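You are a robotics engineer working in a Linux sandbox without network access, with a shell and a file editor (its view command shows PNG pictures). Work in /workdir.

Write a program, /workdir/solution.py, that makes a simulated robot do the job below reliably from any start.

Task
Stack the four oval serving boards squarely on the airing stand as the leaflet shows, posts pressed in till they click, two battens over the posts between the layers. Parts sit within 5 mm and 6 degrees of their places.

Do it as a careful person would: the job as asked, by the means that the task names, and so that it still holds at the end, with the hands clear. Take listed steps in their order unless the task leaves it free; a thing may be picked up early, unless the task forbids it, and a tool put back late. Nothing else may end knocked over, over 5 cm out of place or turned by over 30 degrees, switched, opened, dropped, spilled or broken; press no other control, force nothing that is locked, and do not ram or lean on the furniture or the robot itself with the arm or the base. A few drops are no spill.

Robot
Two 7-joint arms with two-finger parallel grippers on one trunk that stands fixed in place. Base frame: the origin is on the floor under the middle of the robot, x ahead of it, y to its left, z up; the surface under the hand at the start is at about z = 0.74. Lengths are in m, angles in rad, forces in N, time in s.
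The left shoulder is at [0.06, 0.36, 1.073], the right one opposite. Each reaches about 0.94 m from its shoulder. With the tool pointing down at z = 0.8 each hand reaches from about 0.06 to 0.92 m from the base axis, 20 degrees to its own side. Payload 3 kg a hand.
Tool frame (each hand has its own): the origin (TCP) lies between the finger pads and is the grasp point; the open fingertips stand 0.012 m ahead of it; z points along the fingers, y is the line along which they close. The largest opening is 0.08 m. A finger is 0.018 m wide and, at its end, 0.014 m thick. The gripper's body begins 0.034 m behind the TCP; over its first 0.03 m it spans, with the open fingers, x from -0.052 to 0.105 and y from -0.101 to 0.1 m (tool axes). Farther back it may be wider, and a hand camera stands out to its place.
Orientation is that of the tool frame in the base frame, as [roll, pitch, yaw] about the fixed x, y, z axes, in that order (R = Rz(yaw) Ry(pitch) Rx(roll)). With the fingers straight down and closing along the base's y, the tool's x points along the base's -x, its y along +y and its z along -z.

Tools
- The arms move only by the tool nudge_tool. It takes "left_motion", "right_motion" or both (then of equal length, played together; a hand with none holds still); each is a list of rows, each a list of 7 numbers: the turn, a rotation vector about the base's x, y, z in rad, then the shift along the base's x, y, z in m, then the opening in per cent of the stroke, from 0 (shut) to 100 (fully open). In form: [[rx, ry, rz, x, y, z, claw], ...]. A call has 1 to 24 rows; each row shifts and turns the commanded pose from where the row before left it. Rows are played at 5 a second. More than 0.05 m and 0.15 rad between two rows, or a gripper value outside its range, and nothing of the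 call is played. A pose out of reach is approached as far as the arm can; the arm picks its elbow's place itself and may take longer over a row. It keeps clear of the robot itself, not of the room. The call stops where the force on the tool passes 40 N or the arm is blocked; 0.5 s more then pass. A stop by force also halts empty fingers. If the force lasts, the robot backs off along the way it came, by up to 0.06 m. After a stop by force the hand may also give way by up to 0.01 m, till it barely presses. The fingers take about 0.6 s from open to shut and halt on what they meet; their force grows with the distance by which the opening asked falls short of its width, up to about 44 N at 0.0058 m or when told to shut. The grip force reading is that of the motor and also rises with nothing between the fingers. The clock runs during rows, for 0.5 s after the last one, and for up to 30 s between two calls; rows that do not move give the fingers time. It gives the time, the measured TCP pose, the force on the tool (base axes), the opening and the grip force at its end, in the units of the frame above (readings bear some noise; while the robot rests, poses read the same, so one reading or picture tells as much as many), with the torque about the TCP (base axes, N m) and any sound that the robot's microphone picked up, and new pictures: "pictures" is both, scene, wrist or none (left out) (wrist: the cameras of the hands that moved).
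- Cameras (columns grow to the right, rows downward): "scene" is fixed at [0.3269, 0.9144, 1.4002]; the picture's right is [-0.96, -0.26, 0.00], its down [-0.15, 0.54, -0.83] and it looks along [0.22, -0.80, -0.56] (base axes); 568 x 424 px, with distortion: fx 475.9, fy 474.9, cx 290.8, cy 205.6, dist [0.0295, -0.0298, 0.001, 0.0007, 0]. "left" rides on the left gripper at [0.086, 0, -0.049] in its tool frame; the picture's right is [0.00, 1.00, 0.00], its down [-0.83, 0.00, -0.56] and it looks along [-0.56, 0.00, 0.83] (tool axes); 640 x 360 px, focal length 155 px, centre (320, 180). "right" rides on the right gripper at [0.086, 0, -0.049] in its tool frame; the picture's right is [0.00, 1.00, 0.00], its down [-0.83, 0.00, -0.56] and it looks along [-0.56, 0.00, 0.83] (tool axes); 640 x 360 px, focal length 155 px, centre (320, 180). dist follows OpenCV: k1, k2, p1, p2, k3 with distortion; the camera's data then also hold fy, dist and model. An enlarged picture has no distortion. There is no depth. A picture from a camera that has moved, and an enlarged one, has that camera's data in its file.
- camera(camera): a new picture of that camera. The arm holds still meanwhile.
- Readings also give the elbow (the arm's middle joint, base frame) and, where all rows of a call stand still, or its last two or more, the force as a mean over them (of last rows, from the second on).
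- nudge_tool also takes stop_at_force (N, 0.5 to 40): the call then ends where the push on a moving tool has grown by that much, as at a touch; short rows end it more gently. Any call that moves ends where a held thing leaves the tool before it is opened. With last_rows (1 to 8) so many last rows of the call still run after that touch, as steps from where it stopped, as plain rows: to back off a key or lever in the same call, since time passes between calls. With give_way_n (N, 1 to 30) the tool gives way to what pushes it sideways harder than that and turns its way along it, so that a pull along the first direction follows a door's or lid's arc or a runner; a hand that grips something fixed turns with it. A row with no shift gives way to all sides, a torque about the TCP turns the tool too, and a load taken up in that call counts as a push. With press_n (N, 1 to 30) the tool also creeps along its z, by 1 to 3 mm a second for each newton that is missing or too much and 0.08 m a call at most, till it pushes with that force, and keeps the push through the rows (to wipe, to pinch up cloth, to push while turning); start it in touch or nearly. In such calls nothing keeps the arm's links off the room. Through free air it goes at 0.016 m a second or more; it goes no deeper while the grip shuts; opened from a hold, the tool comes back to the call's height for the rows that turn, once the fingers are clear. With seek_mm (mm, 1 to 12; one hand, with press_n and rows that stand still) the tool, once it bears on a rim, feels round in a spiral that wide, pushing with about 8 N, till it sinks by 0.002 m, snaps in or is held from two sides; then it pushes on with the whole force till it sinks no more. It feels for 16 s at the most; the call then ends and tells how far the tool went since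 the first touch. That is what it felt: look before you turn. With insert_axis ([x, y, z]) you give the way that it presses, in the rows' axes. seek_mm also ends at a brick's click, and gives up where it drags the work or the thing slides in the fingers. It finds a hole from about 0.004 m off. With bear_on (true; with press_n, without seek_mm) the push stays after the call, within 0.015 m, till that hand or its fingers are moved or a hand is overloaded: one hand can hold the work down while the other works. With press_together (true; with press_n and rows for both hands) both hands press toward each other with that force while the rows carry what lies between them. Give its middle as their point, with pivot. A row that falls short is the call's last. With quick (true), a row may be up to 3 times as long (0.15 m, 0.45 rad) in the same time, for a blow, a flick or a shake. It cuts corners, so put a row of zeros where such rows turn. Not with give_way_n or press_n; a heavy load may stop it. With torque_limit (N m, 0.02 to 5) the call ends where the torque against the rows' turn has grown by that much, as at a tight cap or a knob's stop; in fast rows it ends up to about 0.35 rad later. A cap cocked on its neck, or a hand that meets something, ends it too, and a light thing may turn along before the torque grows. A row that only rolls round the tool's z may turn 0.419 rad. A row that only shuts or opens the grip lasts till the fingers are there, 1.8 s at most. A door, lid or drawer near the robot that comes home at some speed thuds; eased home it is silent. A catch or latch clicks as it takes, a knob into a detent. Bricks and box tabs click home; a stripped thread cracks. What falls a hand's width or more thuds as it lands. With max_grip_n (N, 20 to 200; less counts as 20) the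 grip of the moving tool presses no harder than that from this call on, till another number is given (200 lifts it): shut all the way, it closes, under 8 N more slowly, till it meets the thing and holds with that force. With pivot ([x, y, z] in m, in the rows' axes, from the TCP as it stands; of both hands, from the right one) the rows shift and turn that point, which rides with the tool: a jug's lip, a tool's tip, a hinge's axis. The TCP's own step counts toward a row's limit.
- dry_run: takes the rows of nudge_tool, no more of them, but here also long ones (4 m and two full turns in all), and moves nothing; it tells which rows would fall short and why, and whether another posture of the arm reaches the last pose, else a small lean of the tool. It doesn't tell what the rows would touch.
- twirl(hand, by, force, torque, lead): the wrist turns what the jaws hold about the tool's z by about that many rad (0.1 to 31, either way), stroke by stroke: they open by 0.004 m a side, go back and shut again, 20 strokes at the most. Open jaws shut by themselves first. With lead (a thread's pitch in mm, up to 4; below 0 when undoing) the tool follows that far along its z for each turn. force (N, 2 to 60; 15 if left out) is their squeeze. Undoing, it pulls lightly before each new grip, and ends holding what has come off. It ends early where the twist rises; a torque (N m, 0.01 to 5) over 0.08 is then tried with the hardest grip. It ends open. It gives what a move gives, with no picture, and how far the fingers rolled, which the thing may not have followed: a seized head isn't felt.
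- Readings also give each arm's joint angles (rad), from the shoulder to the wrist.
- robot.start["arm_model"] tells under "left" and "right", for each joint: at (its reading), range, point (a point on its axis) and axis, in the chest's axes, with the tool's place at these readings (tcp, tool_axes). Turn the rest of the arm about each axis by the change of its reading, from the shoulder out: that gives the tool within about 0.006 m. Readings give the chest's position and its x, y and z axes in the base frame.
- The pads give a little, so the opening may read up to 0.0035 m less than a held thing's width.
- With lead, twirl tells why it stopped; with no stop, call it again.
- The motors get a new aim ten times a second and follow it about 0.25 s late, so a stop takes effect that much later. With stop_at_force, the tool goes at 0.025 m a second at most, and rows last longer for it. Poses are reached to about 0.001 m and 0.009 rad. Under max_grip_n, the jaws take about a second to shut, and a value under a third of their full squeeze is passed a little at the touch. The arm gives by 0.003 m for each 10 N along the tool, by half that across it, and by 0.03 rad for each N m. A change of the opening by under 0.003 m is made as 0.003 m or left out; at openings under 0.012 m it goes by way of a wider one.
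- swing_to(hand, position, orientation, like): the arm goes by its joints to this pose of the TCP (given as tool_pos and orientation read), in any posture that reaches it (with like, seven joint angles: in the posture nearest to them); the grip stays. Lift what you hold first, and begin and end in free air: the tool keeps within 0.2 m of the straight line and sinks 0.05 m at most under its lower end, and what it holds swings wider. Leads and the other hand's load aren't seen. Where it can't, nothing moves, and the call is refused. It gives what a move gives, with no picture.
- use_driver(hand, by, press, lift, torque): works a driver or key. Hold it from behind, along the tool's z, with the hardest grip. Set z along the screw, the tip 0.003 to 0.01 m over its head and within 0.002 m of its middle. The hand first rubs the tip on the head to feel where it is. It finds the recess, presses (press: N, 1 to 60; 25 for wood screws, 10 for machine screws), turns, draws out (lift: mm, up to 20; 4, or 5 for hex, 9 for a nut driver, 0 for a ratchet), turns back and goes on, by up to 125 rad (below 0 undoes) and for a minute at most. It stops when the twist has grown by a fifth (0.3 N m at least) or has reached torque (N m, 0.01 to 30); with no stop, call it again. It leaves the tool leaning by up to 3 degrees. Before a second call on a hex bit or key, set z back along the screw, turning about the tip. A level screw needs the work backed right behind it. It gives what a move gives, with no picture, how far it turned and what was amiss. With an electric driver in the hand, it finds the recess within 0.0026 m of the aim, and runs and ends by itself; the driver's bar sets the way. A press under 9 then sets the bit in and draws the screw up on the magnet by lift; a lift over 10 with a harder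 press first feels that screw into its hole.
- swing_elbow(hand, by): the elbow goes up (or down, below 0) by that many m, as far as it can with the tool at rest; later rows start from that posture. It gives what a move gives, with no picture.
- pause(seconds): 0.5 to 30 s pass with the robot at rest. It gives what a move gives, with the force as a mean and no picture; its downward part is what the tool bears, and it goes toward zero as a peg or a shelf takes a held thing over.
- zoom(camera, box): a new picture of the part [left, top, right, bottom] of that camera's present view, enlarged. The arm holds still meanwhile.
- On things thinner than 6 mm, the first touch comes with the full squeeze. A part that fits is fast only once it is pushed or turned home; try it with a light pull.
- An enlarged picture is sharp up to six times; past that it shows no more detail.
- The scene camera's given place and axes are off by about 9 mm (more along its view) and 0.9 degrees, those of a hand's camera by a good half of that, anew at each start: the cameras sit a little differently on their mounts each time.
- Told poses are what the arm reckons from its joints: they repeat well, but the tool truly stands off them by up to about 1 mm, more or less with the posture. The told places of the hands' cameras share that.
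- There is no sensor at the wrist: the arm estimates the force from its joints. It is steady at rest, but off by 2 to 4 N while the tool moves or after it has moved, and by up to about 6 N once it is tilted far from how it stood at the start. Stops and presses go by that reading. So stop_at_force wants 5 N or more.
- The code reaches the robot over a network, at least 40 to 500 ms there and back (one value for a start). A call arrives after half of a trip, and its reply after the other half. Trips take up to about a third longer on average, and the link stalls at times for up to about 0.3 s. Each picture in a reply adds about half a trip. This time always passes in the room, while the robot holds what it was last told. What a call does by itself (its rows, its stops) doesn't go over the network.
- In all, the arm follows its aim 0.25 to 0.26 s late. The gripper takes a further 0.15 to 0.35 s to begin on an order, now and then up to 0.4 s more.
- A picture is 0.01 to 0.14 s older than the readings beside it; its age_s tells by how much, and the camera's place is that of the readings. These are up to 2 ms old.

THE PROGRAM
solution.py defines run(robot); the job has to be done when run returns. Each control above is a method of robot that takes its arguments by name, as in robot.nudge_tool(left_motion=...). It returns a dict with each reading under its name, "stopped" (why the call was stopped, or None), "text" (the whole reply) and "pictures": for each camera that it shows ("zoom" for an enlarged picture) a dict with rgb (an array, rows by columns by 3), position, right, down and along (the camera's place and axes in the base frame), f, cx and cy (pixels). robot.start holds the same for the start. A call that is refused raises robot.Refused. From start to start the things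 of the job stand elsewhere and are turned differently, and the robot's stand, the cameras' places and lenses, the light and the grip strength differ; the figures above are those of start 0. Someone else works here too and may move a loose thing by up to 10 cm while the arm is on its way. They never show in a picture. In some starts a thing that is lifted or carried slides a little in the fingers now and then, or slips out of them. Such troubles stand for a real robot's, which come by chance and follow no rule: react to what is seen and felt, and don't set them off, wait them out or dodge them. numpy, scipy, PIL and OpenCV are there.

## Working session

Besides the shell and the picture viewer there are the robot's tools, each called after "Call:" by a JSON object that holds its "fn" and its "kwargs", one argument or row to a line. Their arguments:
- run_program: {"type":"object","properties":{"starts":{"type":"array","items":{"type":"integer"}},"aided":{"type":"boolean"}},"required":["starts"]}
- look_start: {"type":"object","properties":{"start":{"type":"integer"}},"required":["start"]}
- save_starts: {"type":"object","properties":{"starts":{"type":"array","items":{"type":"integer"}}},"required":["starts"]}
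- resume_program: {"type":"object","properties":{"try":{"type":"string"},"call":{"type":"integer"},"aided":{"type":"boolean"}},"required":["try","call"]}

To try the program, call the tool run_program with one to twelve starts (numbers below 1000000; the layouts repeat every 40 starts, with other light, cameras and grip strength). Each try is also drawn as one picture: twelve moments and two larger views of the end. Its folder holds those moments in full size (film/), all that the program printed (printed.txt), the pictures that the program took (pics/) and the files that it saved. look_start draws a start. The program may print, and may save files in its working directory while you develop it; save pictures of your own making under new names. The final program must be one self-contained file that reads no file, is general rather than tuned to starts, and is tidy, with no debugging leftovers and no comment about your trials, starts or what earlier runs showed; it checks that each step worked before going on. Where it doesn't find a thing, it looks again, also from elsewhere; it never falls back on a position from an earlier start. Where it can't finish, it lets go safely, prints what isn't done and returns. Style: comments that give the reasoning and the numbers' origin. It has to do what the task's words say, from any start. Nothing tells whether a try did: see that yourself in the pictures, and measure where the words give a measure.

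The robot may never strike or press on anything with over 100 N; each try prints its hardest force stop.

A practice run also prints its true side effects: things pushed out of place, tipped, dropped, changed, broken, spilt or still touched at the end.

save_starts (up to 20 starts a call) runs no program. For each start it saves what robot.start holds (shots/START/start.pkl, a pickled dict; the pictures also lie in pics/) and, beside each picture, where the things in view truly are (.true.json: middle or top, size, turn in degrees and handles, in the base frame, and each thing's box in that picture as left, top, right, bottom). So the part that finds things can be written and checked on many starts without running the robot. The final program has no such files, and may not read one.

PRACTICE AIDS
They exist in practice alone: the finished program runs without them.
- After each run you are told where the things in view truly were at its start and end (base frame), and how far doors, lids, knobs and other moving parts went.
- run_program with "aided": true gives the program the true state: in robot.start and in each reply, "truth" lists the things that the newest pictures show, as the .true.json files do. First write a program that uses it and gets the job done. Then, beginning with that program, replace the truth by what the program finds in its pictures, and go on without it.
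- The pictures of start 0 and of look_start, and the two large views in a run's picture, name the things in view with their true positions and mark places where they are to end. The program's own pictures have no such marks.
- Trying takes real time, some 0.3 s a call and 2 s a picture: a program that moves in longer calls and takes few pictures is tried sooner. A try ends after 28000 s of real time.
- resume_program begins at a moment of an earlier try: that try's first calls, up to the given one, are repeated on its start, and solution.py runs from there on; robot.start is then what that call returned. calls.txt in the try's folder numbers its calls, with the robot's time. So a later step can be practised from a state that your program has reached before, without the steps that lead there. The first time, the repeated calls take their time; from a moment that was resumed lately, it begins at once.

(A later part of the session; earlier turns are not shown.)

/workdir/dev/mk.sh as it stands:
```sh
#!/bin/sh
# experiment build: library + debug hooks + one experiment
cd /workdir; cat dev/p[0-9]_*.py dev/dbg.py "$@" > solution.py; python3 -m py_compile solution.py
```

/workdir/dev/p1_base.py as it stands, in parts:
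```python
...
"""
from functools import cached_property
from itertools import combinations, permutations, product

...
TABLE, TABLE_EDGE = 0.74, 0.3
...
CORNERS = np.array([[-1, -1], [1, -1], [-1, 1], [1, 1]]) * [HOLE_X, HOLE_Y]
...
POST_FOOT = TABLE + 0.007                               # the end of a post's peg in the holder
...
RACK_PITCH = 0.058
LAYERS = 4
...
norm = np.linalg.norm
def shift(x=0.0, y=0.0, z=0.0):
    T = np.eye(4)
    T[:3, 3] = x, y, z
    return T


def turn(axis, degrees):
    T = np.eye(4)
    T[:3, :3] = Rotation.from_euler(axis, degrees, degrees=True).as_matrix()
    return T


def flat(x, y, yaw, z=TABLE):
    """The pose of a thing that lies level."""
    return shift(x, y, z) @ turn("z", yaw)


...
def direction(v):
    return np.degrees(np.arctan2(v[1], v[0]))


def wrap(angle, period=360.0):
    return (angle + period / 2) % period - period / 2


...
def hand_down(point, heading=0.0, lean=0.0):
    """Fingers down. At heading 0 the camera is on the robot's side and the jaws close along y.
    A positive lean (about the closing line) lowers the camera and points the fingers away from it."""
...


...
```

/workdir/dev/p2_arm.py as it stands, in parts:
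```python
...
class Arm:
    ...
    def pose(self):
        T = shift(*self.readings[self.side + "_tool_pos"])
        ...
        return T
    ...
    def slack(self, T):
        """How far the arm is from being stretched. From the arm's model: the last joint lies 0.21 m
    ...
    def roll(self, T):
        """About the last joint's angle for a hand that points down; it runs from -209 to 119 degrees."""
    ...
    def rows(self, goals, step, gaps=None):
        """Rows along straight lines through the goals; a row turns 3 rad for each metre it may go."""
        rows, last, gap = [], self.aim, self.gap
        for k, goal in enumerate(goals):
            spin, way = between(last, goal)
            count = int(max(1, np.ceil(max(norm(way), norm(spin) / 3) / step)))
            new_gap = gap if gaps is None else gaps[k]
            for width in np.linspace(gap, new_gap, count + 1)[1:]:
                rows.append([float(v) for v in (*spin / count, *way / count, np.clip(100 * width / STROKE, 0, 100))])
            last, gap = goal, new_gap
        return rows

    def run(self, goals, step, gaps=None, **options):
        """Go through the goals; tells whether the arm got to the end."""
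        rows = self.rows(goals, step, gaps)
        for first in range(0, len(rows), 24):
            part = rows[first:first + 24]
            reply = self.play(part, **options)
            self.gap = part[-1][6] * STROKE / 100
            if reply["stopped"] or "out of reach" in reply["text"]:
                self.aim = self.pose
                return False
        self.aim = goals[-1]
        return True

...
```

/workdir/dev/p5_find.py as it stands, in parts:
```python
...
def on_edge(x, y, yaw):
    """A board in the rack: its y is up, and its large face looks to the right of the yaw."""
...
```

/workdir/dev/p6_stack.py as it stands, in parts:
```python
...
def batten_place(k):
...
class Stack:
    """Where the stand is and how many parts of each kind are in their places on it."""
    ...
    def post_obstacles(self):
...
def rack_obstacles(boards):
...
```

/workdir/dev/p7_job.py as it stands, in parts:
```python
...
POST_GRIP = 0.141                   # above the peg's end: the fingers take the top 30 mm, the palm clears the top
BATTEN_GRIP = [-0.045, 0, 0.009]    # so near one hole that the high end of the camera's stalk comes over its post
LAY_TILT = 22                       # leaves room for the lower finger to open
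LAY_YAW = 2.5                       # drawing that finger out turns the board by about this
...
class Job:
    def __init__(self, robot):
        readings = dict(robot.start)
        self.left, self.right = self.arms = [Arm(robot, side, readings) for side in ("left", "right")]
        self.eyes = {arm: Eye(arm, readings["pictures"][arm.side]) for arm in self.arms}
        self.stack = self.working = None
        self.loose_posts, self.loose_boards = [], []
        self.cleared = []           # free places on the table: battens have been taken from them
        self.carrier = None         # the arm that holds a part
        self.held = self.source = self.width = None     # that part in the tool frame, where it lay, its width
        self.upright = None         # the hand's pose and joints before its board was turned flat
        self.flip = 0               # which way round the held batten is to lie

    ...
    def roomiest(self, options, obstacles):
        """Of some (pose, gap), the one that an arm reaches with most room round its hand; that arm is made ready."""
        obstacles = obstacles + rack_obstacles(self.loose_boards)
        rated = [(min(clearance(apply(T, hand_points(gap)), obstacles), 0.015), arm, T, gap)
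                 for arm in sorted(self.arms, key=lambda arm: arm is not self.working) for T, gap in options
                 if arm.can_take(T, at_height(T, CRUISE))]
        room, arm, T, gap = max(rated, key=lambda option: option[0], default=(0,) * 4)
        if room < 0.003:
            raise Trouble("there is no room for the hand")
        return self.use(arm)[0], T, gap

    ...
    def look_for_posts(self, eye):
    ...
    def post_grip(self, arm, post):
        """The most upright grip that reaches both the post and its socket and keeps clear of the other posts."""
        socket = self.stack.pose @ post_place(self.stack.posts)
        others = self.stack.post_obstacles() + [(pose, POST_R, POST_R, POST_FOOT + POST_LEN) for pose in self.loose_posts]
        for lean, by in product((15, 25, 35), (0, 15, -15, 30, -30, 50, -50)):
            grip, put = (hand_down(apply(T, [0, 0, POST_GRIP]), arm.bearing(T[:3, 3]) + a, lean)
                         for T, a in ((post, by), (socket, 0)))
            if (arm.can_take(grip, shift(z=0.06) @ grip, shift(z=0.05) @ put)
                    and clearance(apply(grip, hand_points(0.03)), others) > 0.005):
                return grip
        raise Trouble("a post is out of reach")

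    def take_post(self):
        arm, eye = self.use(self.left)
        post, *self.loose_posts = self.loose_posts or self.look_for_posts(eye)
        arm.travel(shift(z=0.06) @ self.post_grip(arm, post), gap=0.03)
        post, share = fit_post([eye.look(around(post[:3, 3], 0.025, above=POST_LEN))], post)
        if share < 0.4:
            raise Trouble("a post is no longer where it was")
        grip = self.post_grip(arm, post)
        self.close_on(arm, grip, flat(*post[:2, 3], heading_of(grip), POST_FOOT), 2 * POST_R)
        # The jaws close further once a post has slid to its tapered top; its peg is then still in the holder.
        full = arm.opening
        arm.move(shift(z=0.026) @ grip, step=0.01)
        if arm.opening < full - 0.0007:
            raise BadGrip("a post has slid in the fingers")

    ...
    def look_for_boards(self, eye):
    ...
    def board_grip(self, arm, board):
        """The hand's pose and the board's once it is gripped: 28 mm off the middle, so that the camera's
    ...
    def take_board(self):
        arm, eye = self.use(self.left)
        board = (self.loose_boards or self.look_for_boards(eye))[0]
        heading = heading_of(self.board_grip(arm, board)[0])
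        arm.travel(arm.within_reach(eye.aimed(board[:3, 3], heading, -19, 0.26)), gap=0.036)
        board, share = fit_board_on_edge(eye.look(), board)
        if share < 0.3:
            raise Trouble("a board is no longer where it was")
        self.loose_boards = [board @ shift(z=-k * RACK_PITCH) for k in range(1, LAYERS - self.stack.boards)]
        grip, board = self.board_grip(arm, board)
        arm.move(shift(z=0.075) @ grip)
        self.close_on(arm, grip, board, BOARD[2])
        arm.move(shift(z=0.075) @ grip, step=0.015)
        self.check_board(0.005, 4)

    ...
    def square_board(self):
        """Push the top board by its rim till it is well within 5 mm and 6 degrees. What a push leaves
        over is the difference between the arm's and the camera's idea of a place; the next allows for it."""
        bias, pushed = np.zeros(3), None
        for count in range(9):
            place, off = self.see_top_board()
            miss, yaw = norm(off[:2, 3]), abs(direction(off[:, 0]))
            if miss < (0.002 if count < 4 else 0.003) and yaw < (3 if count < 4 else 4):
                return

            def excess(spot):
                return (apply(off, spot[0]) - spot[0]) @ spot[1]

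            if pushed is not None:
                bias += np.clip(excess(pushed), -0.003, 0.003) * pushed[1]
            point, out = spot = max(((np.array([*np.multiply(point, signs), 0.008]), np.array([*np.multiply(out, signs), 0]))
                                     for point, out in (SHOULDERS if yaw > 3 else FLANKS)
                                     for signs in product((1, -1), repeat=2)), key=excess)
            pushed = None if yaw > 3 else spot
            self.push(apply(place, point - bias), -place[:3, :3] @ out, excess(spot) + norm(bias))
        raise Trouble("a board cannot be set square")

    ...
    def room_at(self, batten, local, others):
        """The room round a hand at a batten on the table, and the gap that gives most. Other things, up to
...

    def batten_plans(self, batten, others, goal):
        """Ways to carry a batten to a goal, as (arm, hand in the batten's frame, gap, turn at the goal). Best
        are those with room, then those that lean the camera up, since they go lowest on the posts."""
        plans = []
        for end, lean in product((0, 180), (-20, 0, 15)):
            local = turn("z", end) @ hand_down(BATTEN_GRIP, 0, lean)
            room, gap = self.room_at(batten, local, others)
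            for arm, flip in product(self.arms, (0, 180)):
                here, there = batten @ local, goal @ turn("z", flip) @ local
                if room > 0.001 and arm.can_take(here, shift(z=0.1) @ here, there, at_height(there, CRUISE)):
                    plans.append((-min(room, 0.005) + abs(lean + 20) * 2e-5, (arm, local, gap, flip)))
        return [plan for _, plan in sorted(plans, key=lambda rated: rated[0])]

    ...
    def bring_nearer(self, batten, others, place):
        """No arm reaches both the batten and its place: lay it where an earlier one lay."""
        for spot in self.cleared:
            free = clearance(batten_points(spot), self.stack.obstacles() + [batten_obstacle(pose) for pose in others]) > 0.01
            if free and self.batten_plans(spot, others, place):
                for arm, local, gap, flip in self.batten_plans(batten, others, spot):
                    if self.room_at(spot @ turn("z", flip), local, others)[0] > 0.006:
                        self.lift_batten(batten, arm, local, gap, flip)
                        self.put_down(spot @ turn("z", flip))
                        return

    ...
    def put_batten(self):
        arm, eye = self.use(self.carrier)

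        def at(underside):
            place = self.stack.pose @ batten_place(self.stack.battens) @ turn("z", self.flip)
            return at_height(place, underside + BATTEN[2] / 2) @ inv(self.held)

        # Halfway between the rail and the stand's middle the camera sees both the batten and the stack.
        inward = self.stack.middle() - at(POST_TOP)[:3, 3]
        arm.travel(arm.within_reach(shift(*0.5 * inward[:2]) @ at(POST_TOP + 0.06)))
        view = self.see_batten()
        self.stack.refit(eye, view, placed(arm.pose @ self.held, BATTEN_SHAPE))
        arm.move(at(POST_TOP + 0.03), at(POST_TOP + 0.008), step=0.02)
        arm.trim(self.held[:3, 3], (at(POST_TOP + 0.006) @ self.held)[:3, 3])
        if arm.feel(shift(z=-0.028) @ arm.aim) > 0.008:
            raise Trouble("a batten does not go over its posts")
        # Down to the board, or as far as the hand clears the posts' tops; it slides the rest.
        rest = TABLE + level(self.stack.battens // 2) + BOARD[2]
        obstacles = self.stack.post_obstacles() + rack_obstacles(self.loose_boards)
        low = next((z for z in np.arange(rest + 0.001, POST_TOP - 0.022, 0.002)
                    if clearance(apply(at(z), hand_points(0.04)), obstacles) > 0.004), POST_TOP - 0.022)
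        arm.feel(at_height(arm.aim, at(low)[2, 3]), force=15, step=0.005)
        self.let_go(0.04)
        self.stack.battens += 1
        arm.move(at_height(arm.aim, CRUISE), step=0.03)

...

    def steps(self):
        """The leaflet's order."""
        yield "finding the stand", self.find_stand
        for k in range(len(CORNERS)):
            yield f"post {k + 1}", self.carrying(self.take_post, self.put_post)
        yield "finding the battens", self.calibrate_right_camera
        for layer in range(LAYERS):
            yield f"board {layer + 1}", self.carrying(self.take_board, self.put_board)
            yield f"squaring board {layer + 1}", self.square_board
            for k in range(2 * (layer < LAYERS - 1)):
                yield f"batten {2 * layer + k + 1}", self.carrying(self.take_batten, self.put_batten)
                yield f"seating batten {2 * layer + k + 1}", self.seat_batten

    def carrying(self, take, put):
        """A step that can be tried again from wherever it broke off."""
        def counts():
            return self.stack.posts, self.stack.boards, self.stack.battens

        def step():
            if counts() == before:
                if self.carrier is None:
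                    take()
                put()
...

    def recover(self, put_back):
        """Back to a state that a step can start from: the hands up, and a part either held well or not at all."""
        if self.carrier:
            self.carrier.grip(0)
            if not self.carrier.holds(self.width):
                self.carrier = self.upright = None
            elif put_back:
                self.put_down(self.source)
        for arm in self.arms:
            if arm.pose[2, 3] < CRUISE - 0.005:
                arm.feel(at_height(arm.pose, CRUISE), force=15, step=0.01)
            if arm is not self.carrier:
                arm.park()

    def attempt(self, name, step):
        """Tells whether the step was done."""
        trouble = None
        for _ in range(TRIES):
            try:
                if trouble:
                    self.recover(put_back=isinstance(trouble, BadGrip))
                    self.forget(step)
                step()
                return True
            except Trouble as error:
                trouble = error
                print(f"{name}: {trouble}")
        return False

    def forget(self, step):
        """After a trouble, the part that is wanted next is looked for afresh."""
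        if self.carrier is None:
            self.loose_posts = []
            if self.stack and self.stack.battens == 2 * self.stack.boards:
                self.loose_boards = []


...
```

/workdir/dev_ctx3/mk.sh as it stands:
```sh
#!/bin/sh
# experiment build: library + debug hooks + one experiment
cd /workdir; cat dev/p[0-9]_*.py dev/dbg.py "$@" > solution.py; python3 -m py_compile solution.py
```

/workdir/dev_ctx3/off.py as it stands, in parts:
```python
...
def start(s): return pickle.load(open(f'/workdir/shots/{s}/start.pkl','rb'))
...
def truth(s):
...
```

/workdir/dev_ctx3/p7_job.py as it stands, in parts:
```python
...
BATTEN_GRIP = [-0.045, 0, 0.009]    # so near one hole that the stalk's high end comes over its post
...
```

```bash
cd /workdir && python3 - <<'E'
def sub(f,a,b,n=1):
    s=open(f).read(); assert s.count(a)==n,(f,a,s.count(a)); open(f,'w').write(s.replace(a,b))
f='dev/p7_job.py'
sub(f,'''        self.loose_posts, self.loose_boards = [], []
''','''        self.expected = []          # where the next posts, later the next boards, were last seen
        self.rack = []              # the boards that are left, as obstacles
''')
sub(f,'obstacles = obstacles + rack_obstacles(self.loose_boards)','obstacles = obstacles + self.rack')
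sub(f,'self.stack.post_obstacles() + rack_obstacles(self.loose_boards)','self.stack.post_obstacles() + self.rack')
sub(f,'for pose in self.loose_posts]','for pose in self.expected]')
sub(f,'post, *self.loose_posts = self.loose_posts or self.look_for_posts(eye)','post, *self.expected = self.expected or self.look_for_posts(eye)')
sub(f,'(self.loose_boards or self.look_for_boards(eye))[0]','(self.expected or self.look_for_boards(eye))[0]')
sub(f,'''        self.loose_boards = [board @ shift(z=-k * RACK_PITCH) for k in range(1, LAYERS - self.stack.boards)]
''','''        self.expected = [board @ shift(z=-k * RACK_PITCH) for k in range(1, LAYERS - self.stack.boards)]
        self.rack = rack_obstacles(self.expected)
''')
s=open(f).read()
i=s.index('    def steps(self):'); j=s.index('    def recover(')
s=s[:i]+'''    def steps(self):
        """The leaflet's order."""
        numbers = count(1)
        yield "finding the stand", self.find_stand
        for k in range(len(CORNERS)):
            yield f"post {k + 1}", partial(self.add, next(numbers), self.take_post, self.put_post)
        yield "finding the battens", self.calibrate_right_camera
        for layer in range(LAYERS):
            yield f"board {layer + 1}", partial(self.add, next(numbers), self.take_board, self.put_board)
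            yield f"squaring board {layer + 1}", self.square_board
            for k in range(2 * layer, min(2 * layer + 2, 2 * LAYERS - 2)):
                yield f"batten {k + 1}", partial(self.add, next(numbers), self.take_batten, self.put_batten)
                yield f"seating batten {k + 1}", self.seat_batten

    def add(self, number, take, put):
        """Add the part of this number to the stack, going on from wherever an earlier attempt broke off."""
        if self.stack.posts + self.stack.boards + self.stack.battens < number:
            if self.carrier is None:
                take()
            put()

'''+s[j:]
i=s.index('    def forget('); j=s.index('def run(')
s=s[:i].rstrip()+'\n\n\n'+s[j:]
s=s.replace('''                    self.recover(put_back=isinstance(trouble, BadGrip))
                    self.forget(step)
''','''                    self.expected = []
                    self.recover(put_back=isinstance(trouble, BadGrip))
''')
s=s.replace('for count in range(9):','for pushes in range(9):').replace('if count < 4','if pushes < 4')
open(f,'w').write(s)
sub('dev/p1_base.py','from functools import cached_property\nfrom itertools import combinations, permutations, product','from functools import cached_property, partial\nfrom itertools import combinations, count, permutations, product')
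sub('dev/p2_arm.py','''            count = int(max(1, np.ceil(max(norm(way), norm(spin) / 3) / step)))''','''            parts = int(max(1, np.ceil(max(norm(way), norm(spin) / 3) / step)))''')
sub('dev/p2_arm.py','np.linspace(gap, new_gap, count + 1)','np.linspace(gap, new_gap, parts + 1)')
sub('dev/p2_arm.py','(*spin / count, *way / count,','(*spin / parts, *way / parts,')
E
cat > /tmp/t3.py <<'E'
# offline planning check over all layouts
exec(open('/workdir/dev/off.py').read())
for s in range(40):
    T=truth(s); S=start(s)
    R=types.SimpleNamespace(start=S); job=Job(R)
    st=T['airing stand'][0]; pose=flat(*st['centre'][:2],st['yaw'])
    job.stack=Stack(pose @ turn("z", 180 * (abs(wrap(direction(pose[:, 1]) - 40)) > 90)))
    out=[]
    job.expected=sorted([flat(*t['centre'][:2],0,POST_FOOT) for t in T['corner post']],key=lambda p:-p[1,3])
    for k in range(4):
        post,*job.expected=job.expected
        try: g=job.post_grip(job.left,post); out.append('p%d'%round(np.degrees(np.arccos(-g[2,2]))))
        except Trouble: out.append('POST!')
        job.stack.posts+=1
    bats=sorted([flat(*t['centre'][:2],t['yaw']+90,TABLE+.01) for t in T['spacer batten']],key=lambda p:p[0,3])
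    boards=sorted([on_edge(*t['centre'][:2],t['yaw']) for t in T['oval serving board']],key=lambda p:p[0,3])
    job.lift_batten=lambda *a: setattr(job,'st',a[1].side[0]); job.put_down=lambda p: setattr(job,'spot',p)
    for k in range(6):
        if k%2==0:
            try: job.board_grip(job.left,boards[k//2])
            except Trouble: out.append('BOARD!')
            job.stack.boards+=1
        b,*bats=bats
        if k==5: b=shift(-.05)@b
        place=job.stack.pose@batten_place(k)
        P=job.batten_plans(b,bats,place); tag=''
        if not P:
            job.spot=None; job.bring_nearer(b,bats,place)
            if job.spot is not None: b=job.spot; P=job.batten_plans(b,bats,place); tag='STAGE'+job.st
        out.append(tag+(P[0][0].side[0]+'%d/%.0f'%(round(np.degrees(np.arcsin((b@P[0][1])[:3,2]@-(b@P[0][1]@turn('y',0))[:3,0]*0+-(b@P[0][1])[2,0]))),job.room_at(b,P[0][1],bats)[0]*1000) if P else 'NONE!'))
        job.cleared.append(b); job.stack.battens+=1
    try: job.board_grip(job.left,boards[3])
    except Trouble: out.append('BOARD!')
    print(s,*out)
E
python3 /tmp/t3.py; sh dev/mk.sh
```

```text
0 p15 p15 p15 p15 r-20/7 l-20/7 r-20/7 r-20/7 r-20/4 r-20/7
1 p15 p15 p15 p15 l-20/7 r-20/7 r-20/7 r-20/3 r-20/5 r-20/7
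2 p15 p15 p15 p15 l-20/7 l-20/7 STAGErl-20/7 l0/6 l15/5 r-20/7
3 p15 p15 p15 p15 l-20/7 l-20/7 r-20/7 r-20/7 r-20/7 r-20/7
4 p15 p15 p15 p15 l-20/7 l-20/7 l-20/7 l0/4 r-20/7 r-20/7
5 p15 p15 p15 p15 l-20/7 l-20/7 l-20/7 l-20/7 r-20/2 r-20/7
6 p15 p15 p15 p15 l-20/7 r-20/7 l-20/7 r-20/7 r0/7 r-20/7
7 p15 p15 p15 p15 l-20/7 r-20/7 r-20/7 r-20/4 r-20/7 r-20/7
8 p15 p15 p15 p15 l-20/7 l-20/4 l-20/7 r-20/7 STAGErl-20/7 r-20/7
9 p15 p15 p15 p15 l-20/7 l-20/7 r-20/7 r-20/6 r-20/4 r-20/7
10 p15 p15 p15 p15 l-20/7 l-20/6 r-20/7 r-20/6 r-20/4 r-20/7
11 p15 p15 p15 p15 l-20/7 l-20/7 STAGErl-20/7 r-20/7 r0/7 r-20/7
12 p15 p15 p15 p15 l-20/7 l-20/7 r-20/7 r-20/2 r-20/2 r-20/7
13 p15 p15 p15 p15 r-20/7 r-20/7 r-20/2 r-20/2 r-20/7 r-20/7
14 p15 p15 p15 p15 l-20/7 l-20/7 STAGErl-20/7 r-20/2 l0/7 r-20/7
15 p15 p15 p15 p15 r-20/7 l-20/7 r-20/7 r-20/7 r-20/4 r-20/7
16 p15 p15 p15 p15 l-20/7 l-20/7 r-20/7 r-20/7 r-20/3 r-20/7
17 p15 p15 p15 p15 l-20/7 l-20/7 r-20/7 r-20/7 r-20/7 r-20/7
18 p15 p15 p15 p15 l-20/7 l-20/7 r-20/4 r-20/7 r-20/7 r-20/7
19 p15 p15 p15 p15 r-20/7 l-20/7 r-20/7 r-20/7 r-20/7 r-20/7
20 p15 p15 p15 p15 l-20/7 l-20/7 l-20/2 r-20/7 l0/4 r-20/7
21 p15 p15 p15 p15 l-20/7 l-20/2 l-20/7 r-20/7 r-20/1 r-20/7
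22 p15 p15 p15 p15 l-20/7 l-20/7 r-20/7 r-20/7 r-20/7 r-20/7
23 p15 p15 p15 p15 l-20/7 l-20/7 l-20/7 r-20/7 r-20/2 r-20/7
24 p15 p15 p15 p15 l-20/7 l-20/7 l0/7 r-20/7 STAGErl-20/7 r-20/7
25 p15 p15 p15 p15 l-20/7 l-20/4 l-20/7 r-20/7 r-20/7 r-20/7
26 p15 p15 p15 p15 l-20/7 l-20/7 r-20/2 r-20/3 r-20/7 r-20/7
27 p15 p15 p15 p15 l-20/7 l-20/7 l0/3 r-20/7 r15/7 r-20/7
28 p15 p15 p15 p15 l-20/7 l-20/7 l-20/7 l15/7 r-20/7 STAGErl-20/7
29 p15 p15 p15 p15 l-20/7 l-20/7 r-20/7 r-20/7 r-20/7 r-20/7
30 p15 p15 p15 p15 l-20/7 l-20/6 r-20/4 r-20/7 r-20/7 r-20/7
31 p15 p15 p15 p15 l-20/7 l-20/7 STAGErl-20/7 r-20/7 l0/7 r-20/7
32 p15 p15 p15 p15 l-20/7 r-20/7 l-20/3 r-20/7 STAGErl-20/7 r-20/7
33 p15 p15 p15 p15 l-20/7 l-20/7 STAGErl-20/7 r-20/7 NONE! NONE!
34 p15 p15 p15 p15 l-20/7 r-20/7 r-20/7 r-20/7 r-20/4 r-20/7
35 p15 p15 p15 p15 l-20/7 l-20/7 l-20/7 r-20/7 NONE! NONE!
36 p15 p15 p15 p15 l-20/7 l-20/7 r-20/7 r-20/7 r-20/5 r-20/7
37 p15 p15 p15 p15 l-20/7 l-20/7 r-20/7 r-20/7 r-20/7 r-20/7
38 p15 p15 p15 p15 l-20/7 r-20/7 r-20/7 r-20/7 r-20/2 r-20/7
39 p15 p15 p15 p15 l-20/7 l-20/7 l-20/7 l-20/2 l0/4 r-20/7
```

```bash
cd /workdir && cat > /tmp/t4.py <<'E'
exec(open('/workdir/dev/off.py').read())
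for s in (33,35):
    T=truth(s); S=start(s)
    job=Job(types.SimpleNamespace(start=S))
    st=T['airing stand'][0]; pose=flat(*st['centre'][:2],st['yaw'])
    job.stack=Stack(pose @ turn("z", 180 * (abs(wrap(direction(pose[:, 1]) - 40)) > 90)))
    job.stack.posts=4; job.stack.boards=3; job.stack.battens=4
    bats=sorted([flat(*t['centre'][:2],t['yaw']+90,TABLE+.01) for t in T['spacer batten']],key=lambda p:p[0,3])
    print([b[:2,3].tolist() for b in bats])
    for b,o in ((bats[4],bats[5:]),(shift(-.05)@bats[5],[])):
      for end,lean in product((0,180),(-20,0,15)):
        local = turn("z", end) @ hand_down(BATTEN_GRIP, 0, lean); here=b@local
        print(s,end,lean,np.round(job.room_at(b,local,o),4),[(a.side,round(a.slack(here),3),round(a.slack(shift(z=.1)@here),3),round(a.roll(here))) for a in job.arms])
E
python3 /tmp/t4.py
```

```text
[[0.52, -0.097], [0.577, -0.068], [0.639, -0.071], [0.726, -0.058], [0.791, -0.065], [0.846, -0.07]]
33 0 -20 [0.007 0.04 ] [('left', np.float64(-0.06), np.float64(-0.053), -64), ('right', np.float64(0.017), np.float64(0.028), 116)]
33 0 0 [0.007 0.04 ] [('left', np.float64(-0.025), np.float64(-0.018), -64), ('right', np.float64(-0.007), np.float64(0.0), 116)]
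33 0 15 [0.007 0.04 ] [('left', np.float64(-0.005), np.float64(0.004), -64), ('right', np.float64(-0.032), np.float64(-0.026), 116)]
33 180 -20 [0.007 0.04 ] [('left', np.float64(-0.038), np.float64(-0.028), 122), ('right', np.float64(-0.001), np.float64(0.007), -70)]
33 180 0 [-0.023  0.04 ] [('left', np.float64(-0.068), np.float64(-0.061), 122), ('right', np.float64(0.027), np.float64(0.035), -70)]
33 180 15 [-0.0381  0.04  ] [('left', np.float64(-0.098), np.float64(-0.092), 122), ('right', np.float64(0.042), np.float64(0.051), -70)]
33 0 -20 [0.007 0.04 ] [('left', np.float64(-0.067), np.float64(-0.061), -62), ('right', np.float64(0.013), np.float64(0.024), 114)]
33 0 0 [0.007 0.04 ] [('left', np.float64(-0.031), np.float64(-0.024), -62), ('right', np.float64(-0.009), np.float64(-0.002), 114)]
33 0 15 [0.007 0.04 ] [('left', np.float64(-0.01), np.float64(-0.001), -62), ('right', np.float64(-0.033), np.float64(-0.026), 114)]
33 180 -20 [0.007 0.04 ] [('left', np.float64(-0.045), np.float64(-0.034), 123), ('right', np.float64(-0.003), np.float64(0.005), -72)]
33 180 0 [-0.023  0.04 ] [('left', np.float64(-0.076), np.float64(-0.069), 123), ('right', np.float64(0.023), np.float64(0.031), -72)]
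33 180 15 [-0.0381  0.04  ] [('left', np.float64(-0.106), np.float64(-0.101), 123), ('right', np.float64(0.037), np.float64(0.046), -72)]
[[0.449, -0.056], [0.601, -0.039], [0.677, -0.079], [0.738, -0.061], [0.799, -0.053], [0.846, -0.07]]
35 0 -20 [0.002 0.03 ] [('left', np.float64(-0.06), np.float64(-0.053), -66), ('right', np.float64(0.005), np.float64(0.016), 117)]
35 0 0 [0.002 0.03 ] [('left', np.float64(-0.027), np.float64(-0.02), -66), ('right', np.float64(-0.02), np.float64(-0.013), 117)]
35 0 15 [0.002 0.03 ] [('left', np.float64(-0.009), np.float64(0.0), -66), ('right', np.float64(-0.047), np.float64(-0.04), 117)]
35 180 -20 [0.004 0.034] [('left', np.float64(-0.04), np.float64(-0.029), 120), ('right', np.float64(-0.013), np.float64(-0.006), -68)]
35 180 0 [-0.023  0.04 ] [('left', np.float64(-0.068), np.float64(-0.061), 120), ('right', np.float64(0.017), np.float64(0.024), -68)]
35 180 15 [-0.0381  0.04  ] [('left', np.float64(-0.096), np.float64(-0.09), 120), ('right', np.float64(0.032), np.float64(0.042), -68)]
35 0 -20 [0.007 0.04 ] [('left', np.float64(-0.067), np.float64(-0.061), -62), ('right', np.float64(0.013), np.float64(0.024), 114)]
35 0 0 [0.007 0.04 ] [('left', np.float64(-0.031), np.float64(-0.024), -62), ('right', np.float64(-0.009), np.float64(-0.002), 114)]
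35 0 15 [0.007 0.04 ] [('left', np.float64(-0.01), np.float64(-0.001), -62), ('right', np.float64(-0.033), np.float64(-0.026), 114)]
35 180 -20 [0.007 0.04 ] [('left', np.float64(-0.045), np.float64(-0.034), 123), ('right', np.float64(-0.003), np.float64(0.005), -72)]
35 180 0 [-0.023  0.04 ] [('left', np.float64(-0.076), np.float64(-0.069), 123), ('right', np.float64(0.023), np.float64(0.031), -72)]
35 180 15 [-0.0381  0.04  ] [('left', np.float64(-0.106), np.float64(-0.101), 123), ('right', np.float64(0.037), np.float64(0.046), -72)]
```

```bash
cd /workdir && python3 - <<'E'
def sub(f,a,b,n=1):
    s=open(f).read(); assert s.count(a)==n,(f,a,s.count(a)); open(f,'w').write(s.replace(a,b))
f='dev/p7_job.py'
sub(f,'''BATTEN_GRIP = [-0.045, 0, 0.009]    # so near one hole that the high end of the camera's stalk comes over its post
''','''BATTEN_GRIP = 0.045                 # off the middle, so that the high end of the camera's stalk comes over a post
''')
sub(f,'def batten_plans(self, batten, others, goal):','def batten_plans(self, batten, others, goal, offsets=(BATTEN_GRIP,)):')
sub(f,'''        for end, lean in product((0, 180), (-20, 0, 15)):
            local = turn("z", end) @ hand_down(BATTEN_GRIP, 0, lean)
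''','''        for offset, end, lean in product(offsets, (0, 180), (-20, 0, 15)):
            local = turn("z", end) @ hand_down([-offset, 0, 0.009], 0, lean)
''')
sub(f,'in self.batten_plans(batten, others, spot):','in self.batten_plans(batten, others, spot, (0, 0.03, -0.03)):')
E
sed -i 's/job.lift_batten=/BATTEN_GRIP=.045; job.lift_batten=/' /tmp/t3.py; python3 /tmp/t3.py | grep -E 'STAGE|!'; sh dev/mk.sh
cp /tmp/t3.py dev/plancheck.py
```

```text
2 p15 p15 p15 p15 l-20/7 l-20/7 STAGEll-20/7 l0/6 l15/5 r-20/7
8 p15 p15 p15 p15 l-20/7 l-20/4 l-20/7 r-20/7 STAGErl-20/7 r-20/7
11 p15 p15 p15 p15 l-20/7 l-20/7 STAGErl-20/7 r-20/7 r0/7 r-20/7
14 p15 p15 p15 p15 l-20/7 l-20/7 STAGEll-20/7 r-20/2 l0/7 r-20/7
24 p15 p15 p15 p15 l-20/7 l-20/7 l0/7 r-20/7 STAGErl-20/7 r-20/7
28 p15 p15 p15 p15 l-20/7 l-20/7 l-20/7 l15/7 r-20/7 STAGErl-20/7
31 p15 p15 p15 p15 l-20/7 l-20/7 STAGErl-20/7 r-20/7 l0/7 r-20/7
32 p15 p15 p15 p15 l-20/7 r-20/7 l-20/3 r-20/7 STAGErl-20/7 r-20/7
33 p15 p15 p15 p15 l-20/7 l-20/7 STAGEll-20/7 r-20/7 STAGErl-20/7 STAGErl-20/7
35 p15 p15 p15 p15 l-20/7 l-20/7 l-20/7 r-20/7 STAGErl-20/7 STAGErl-20/7
```

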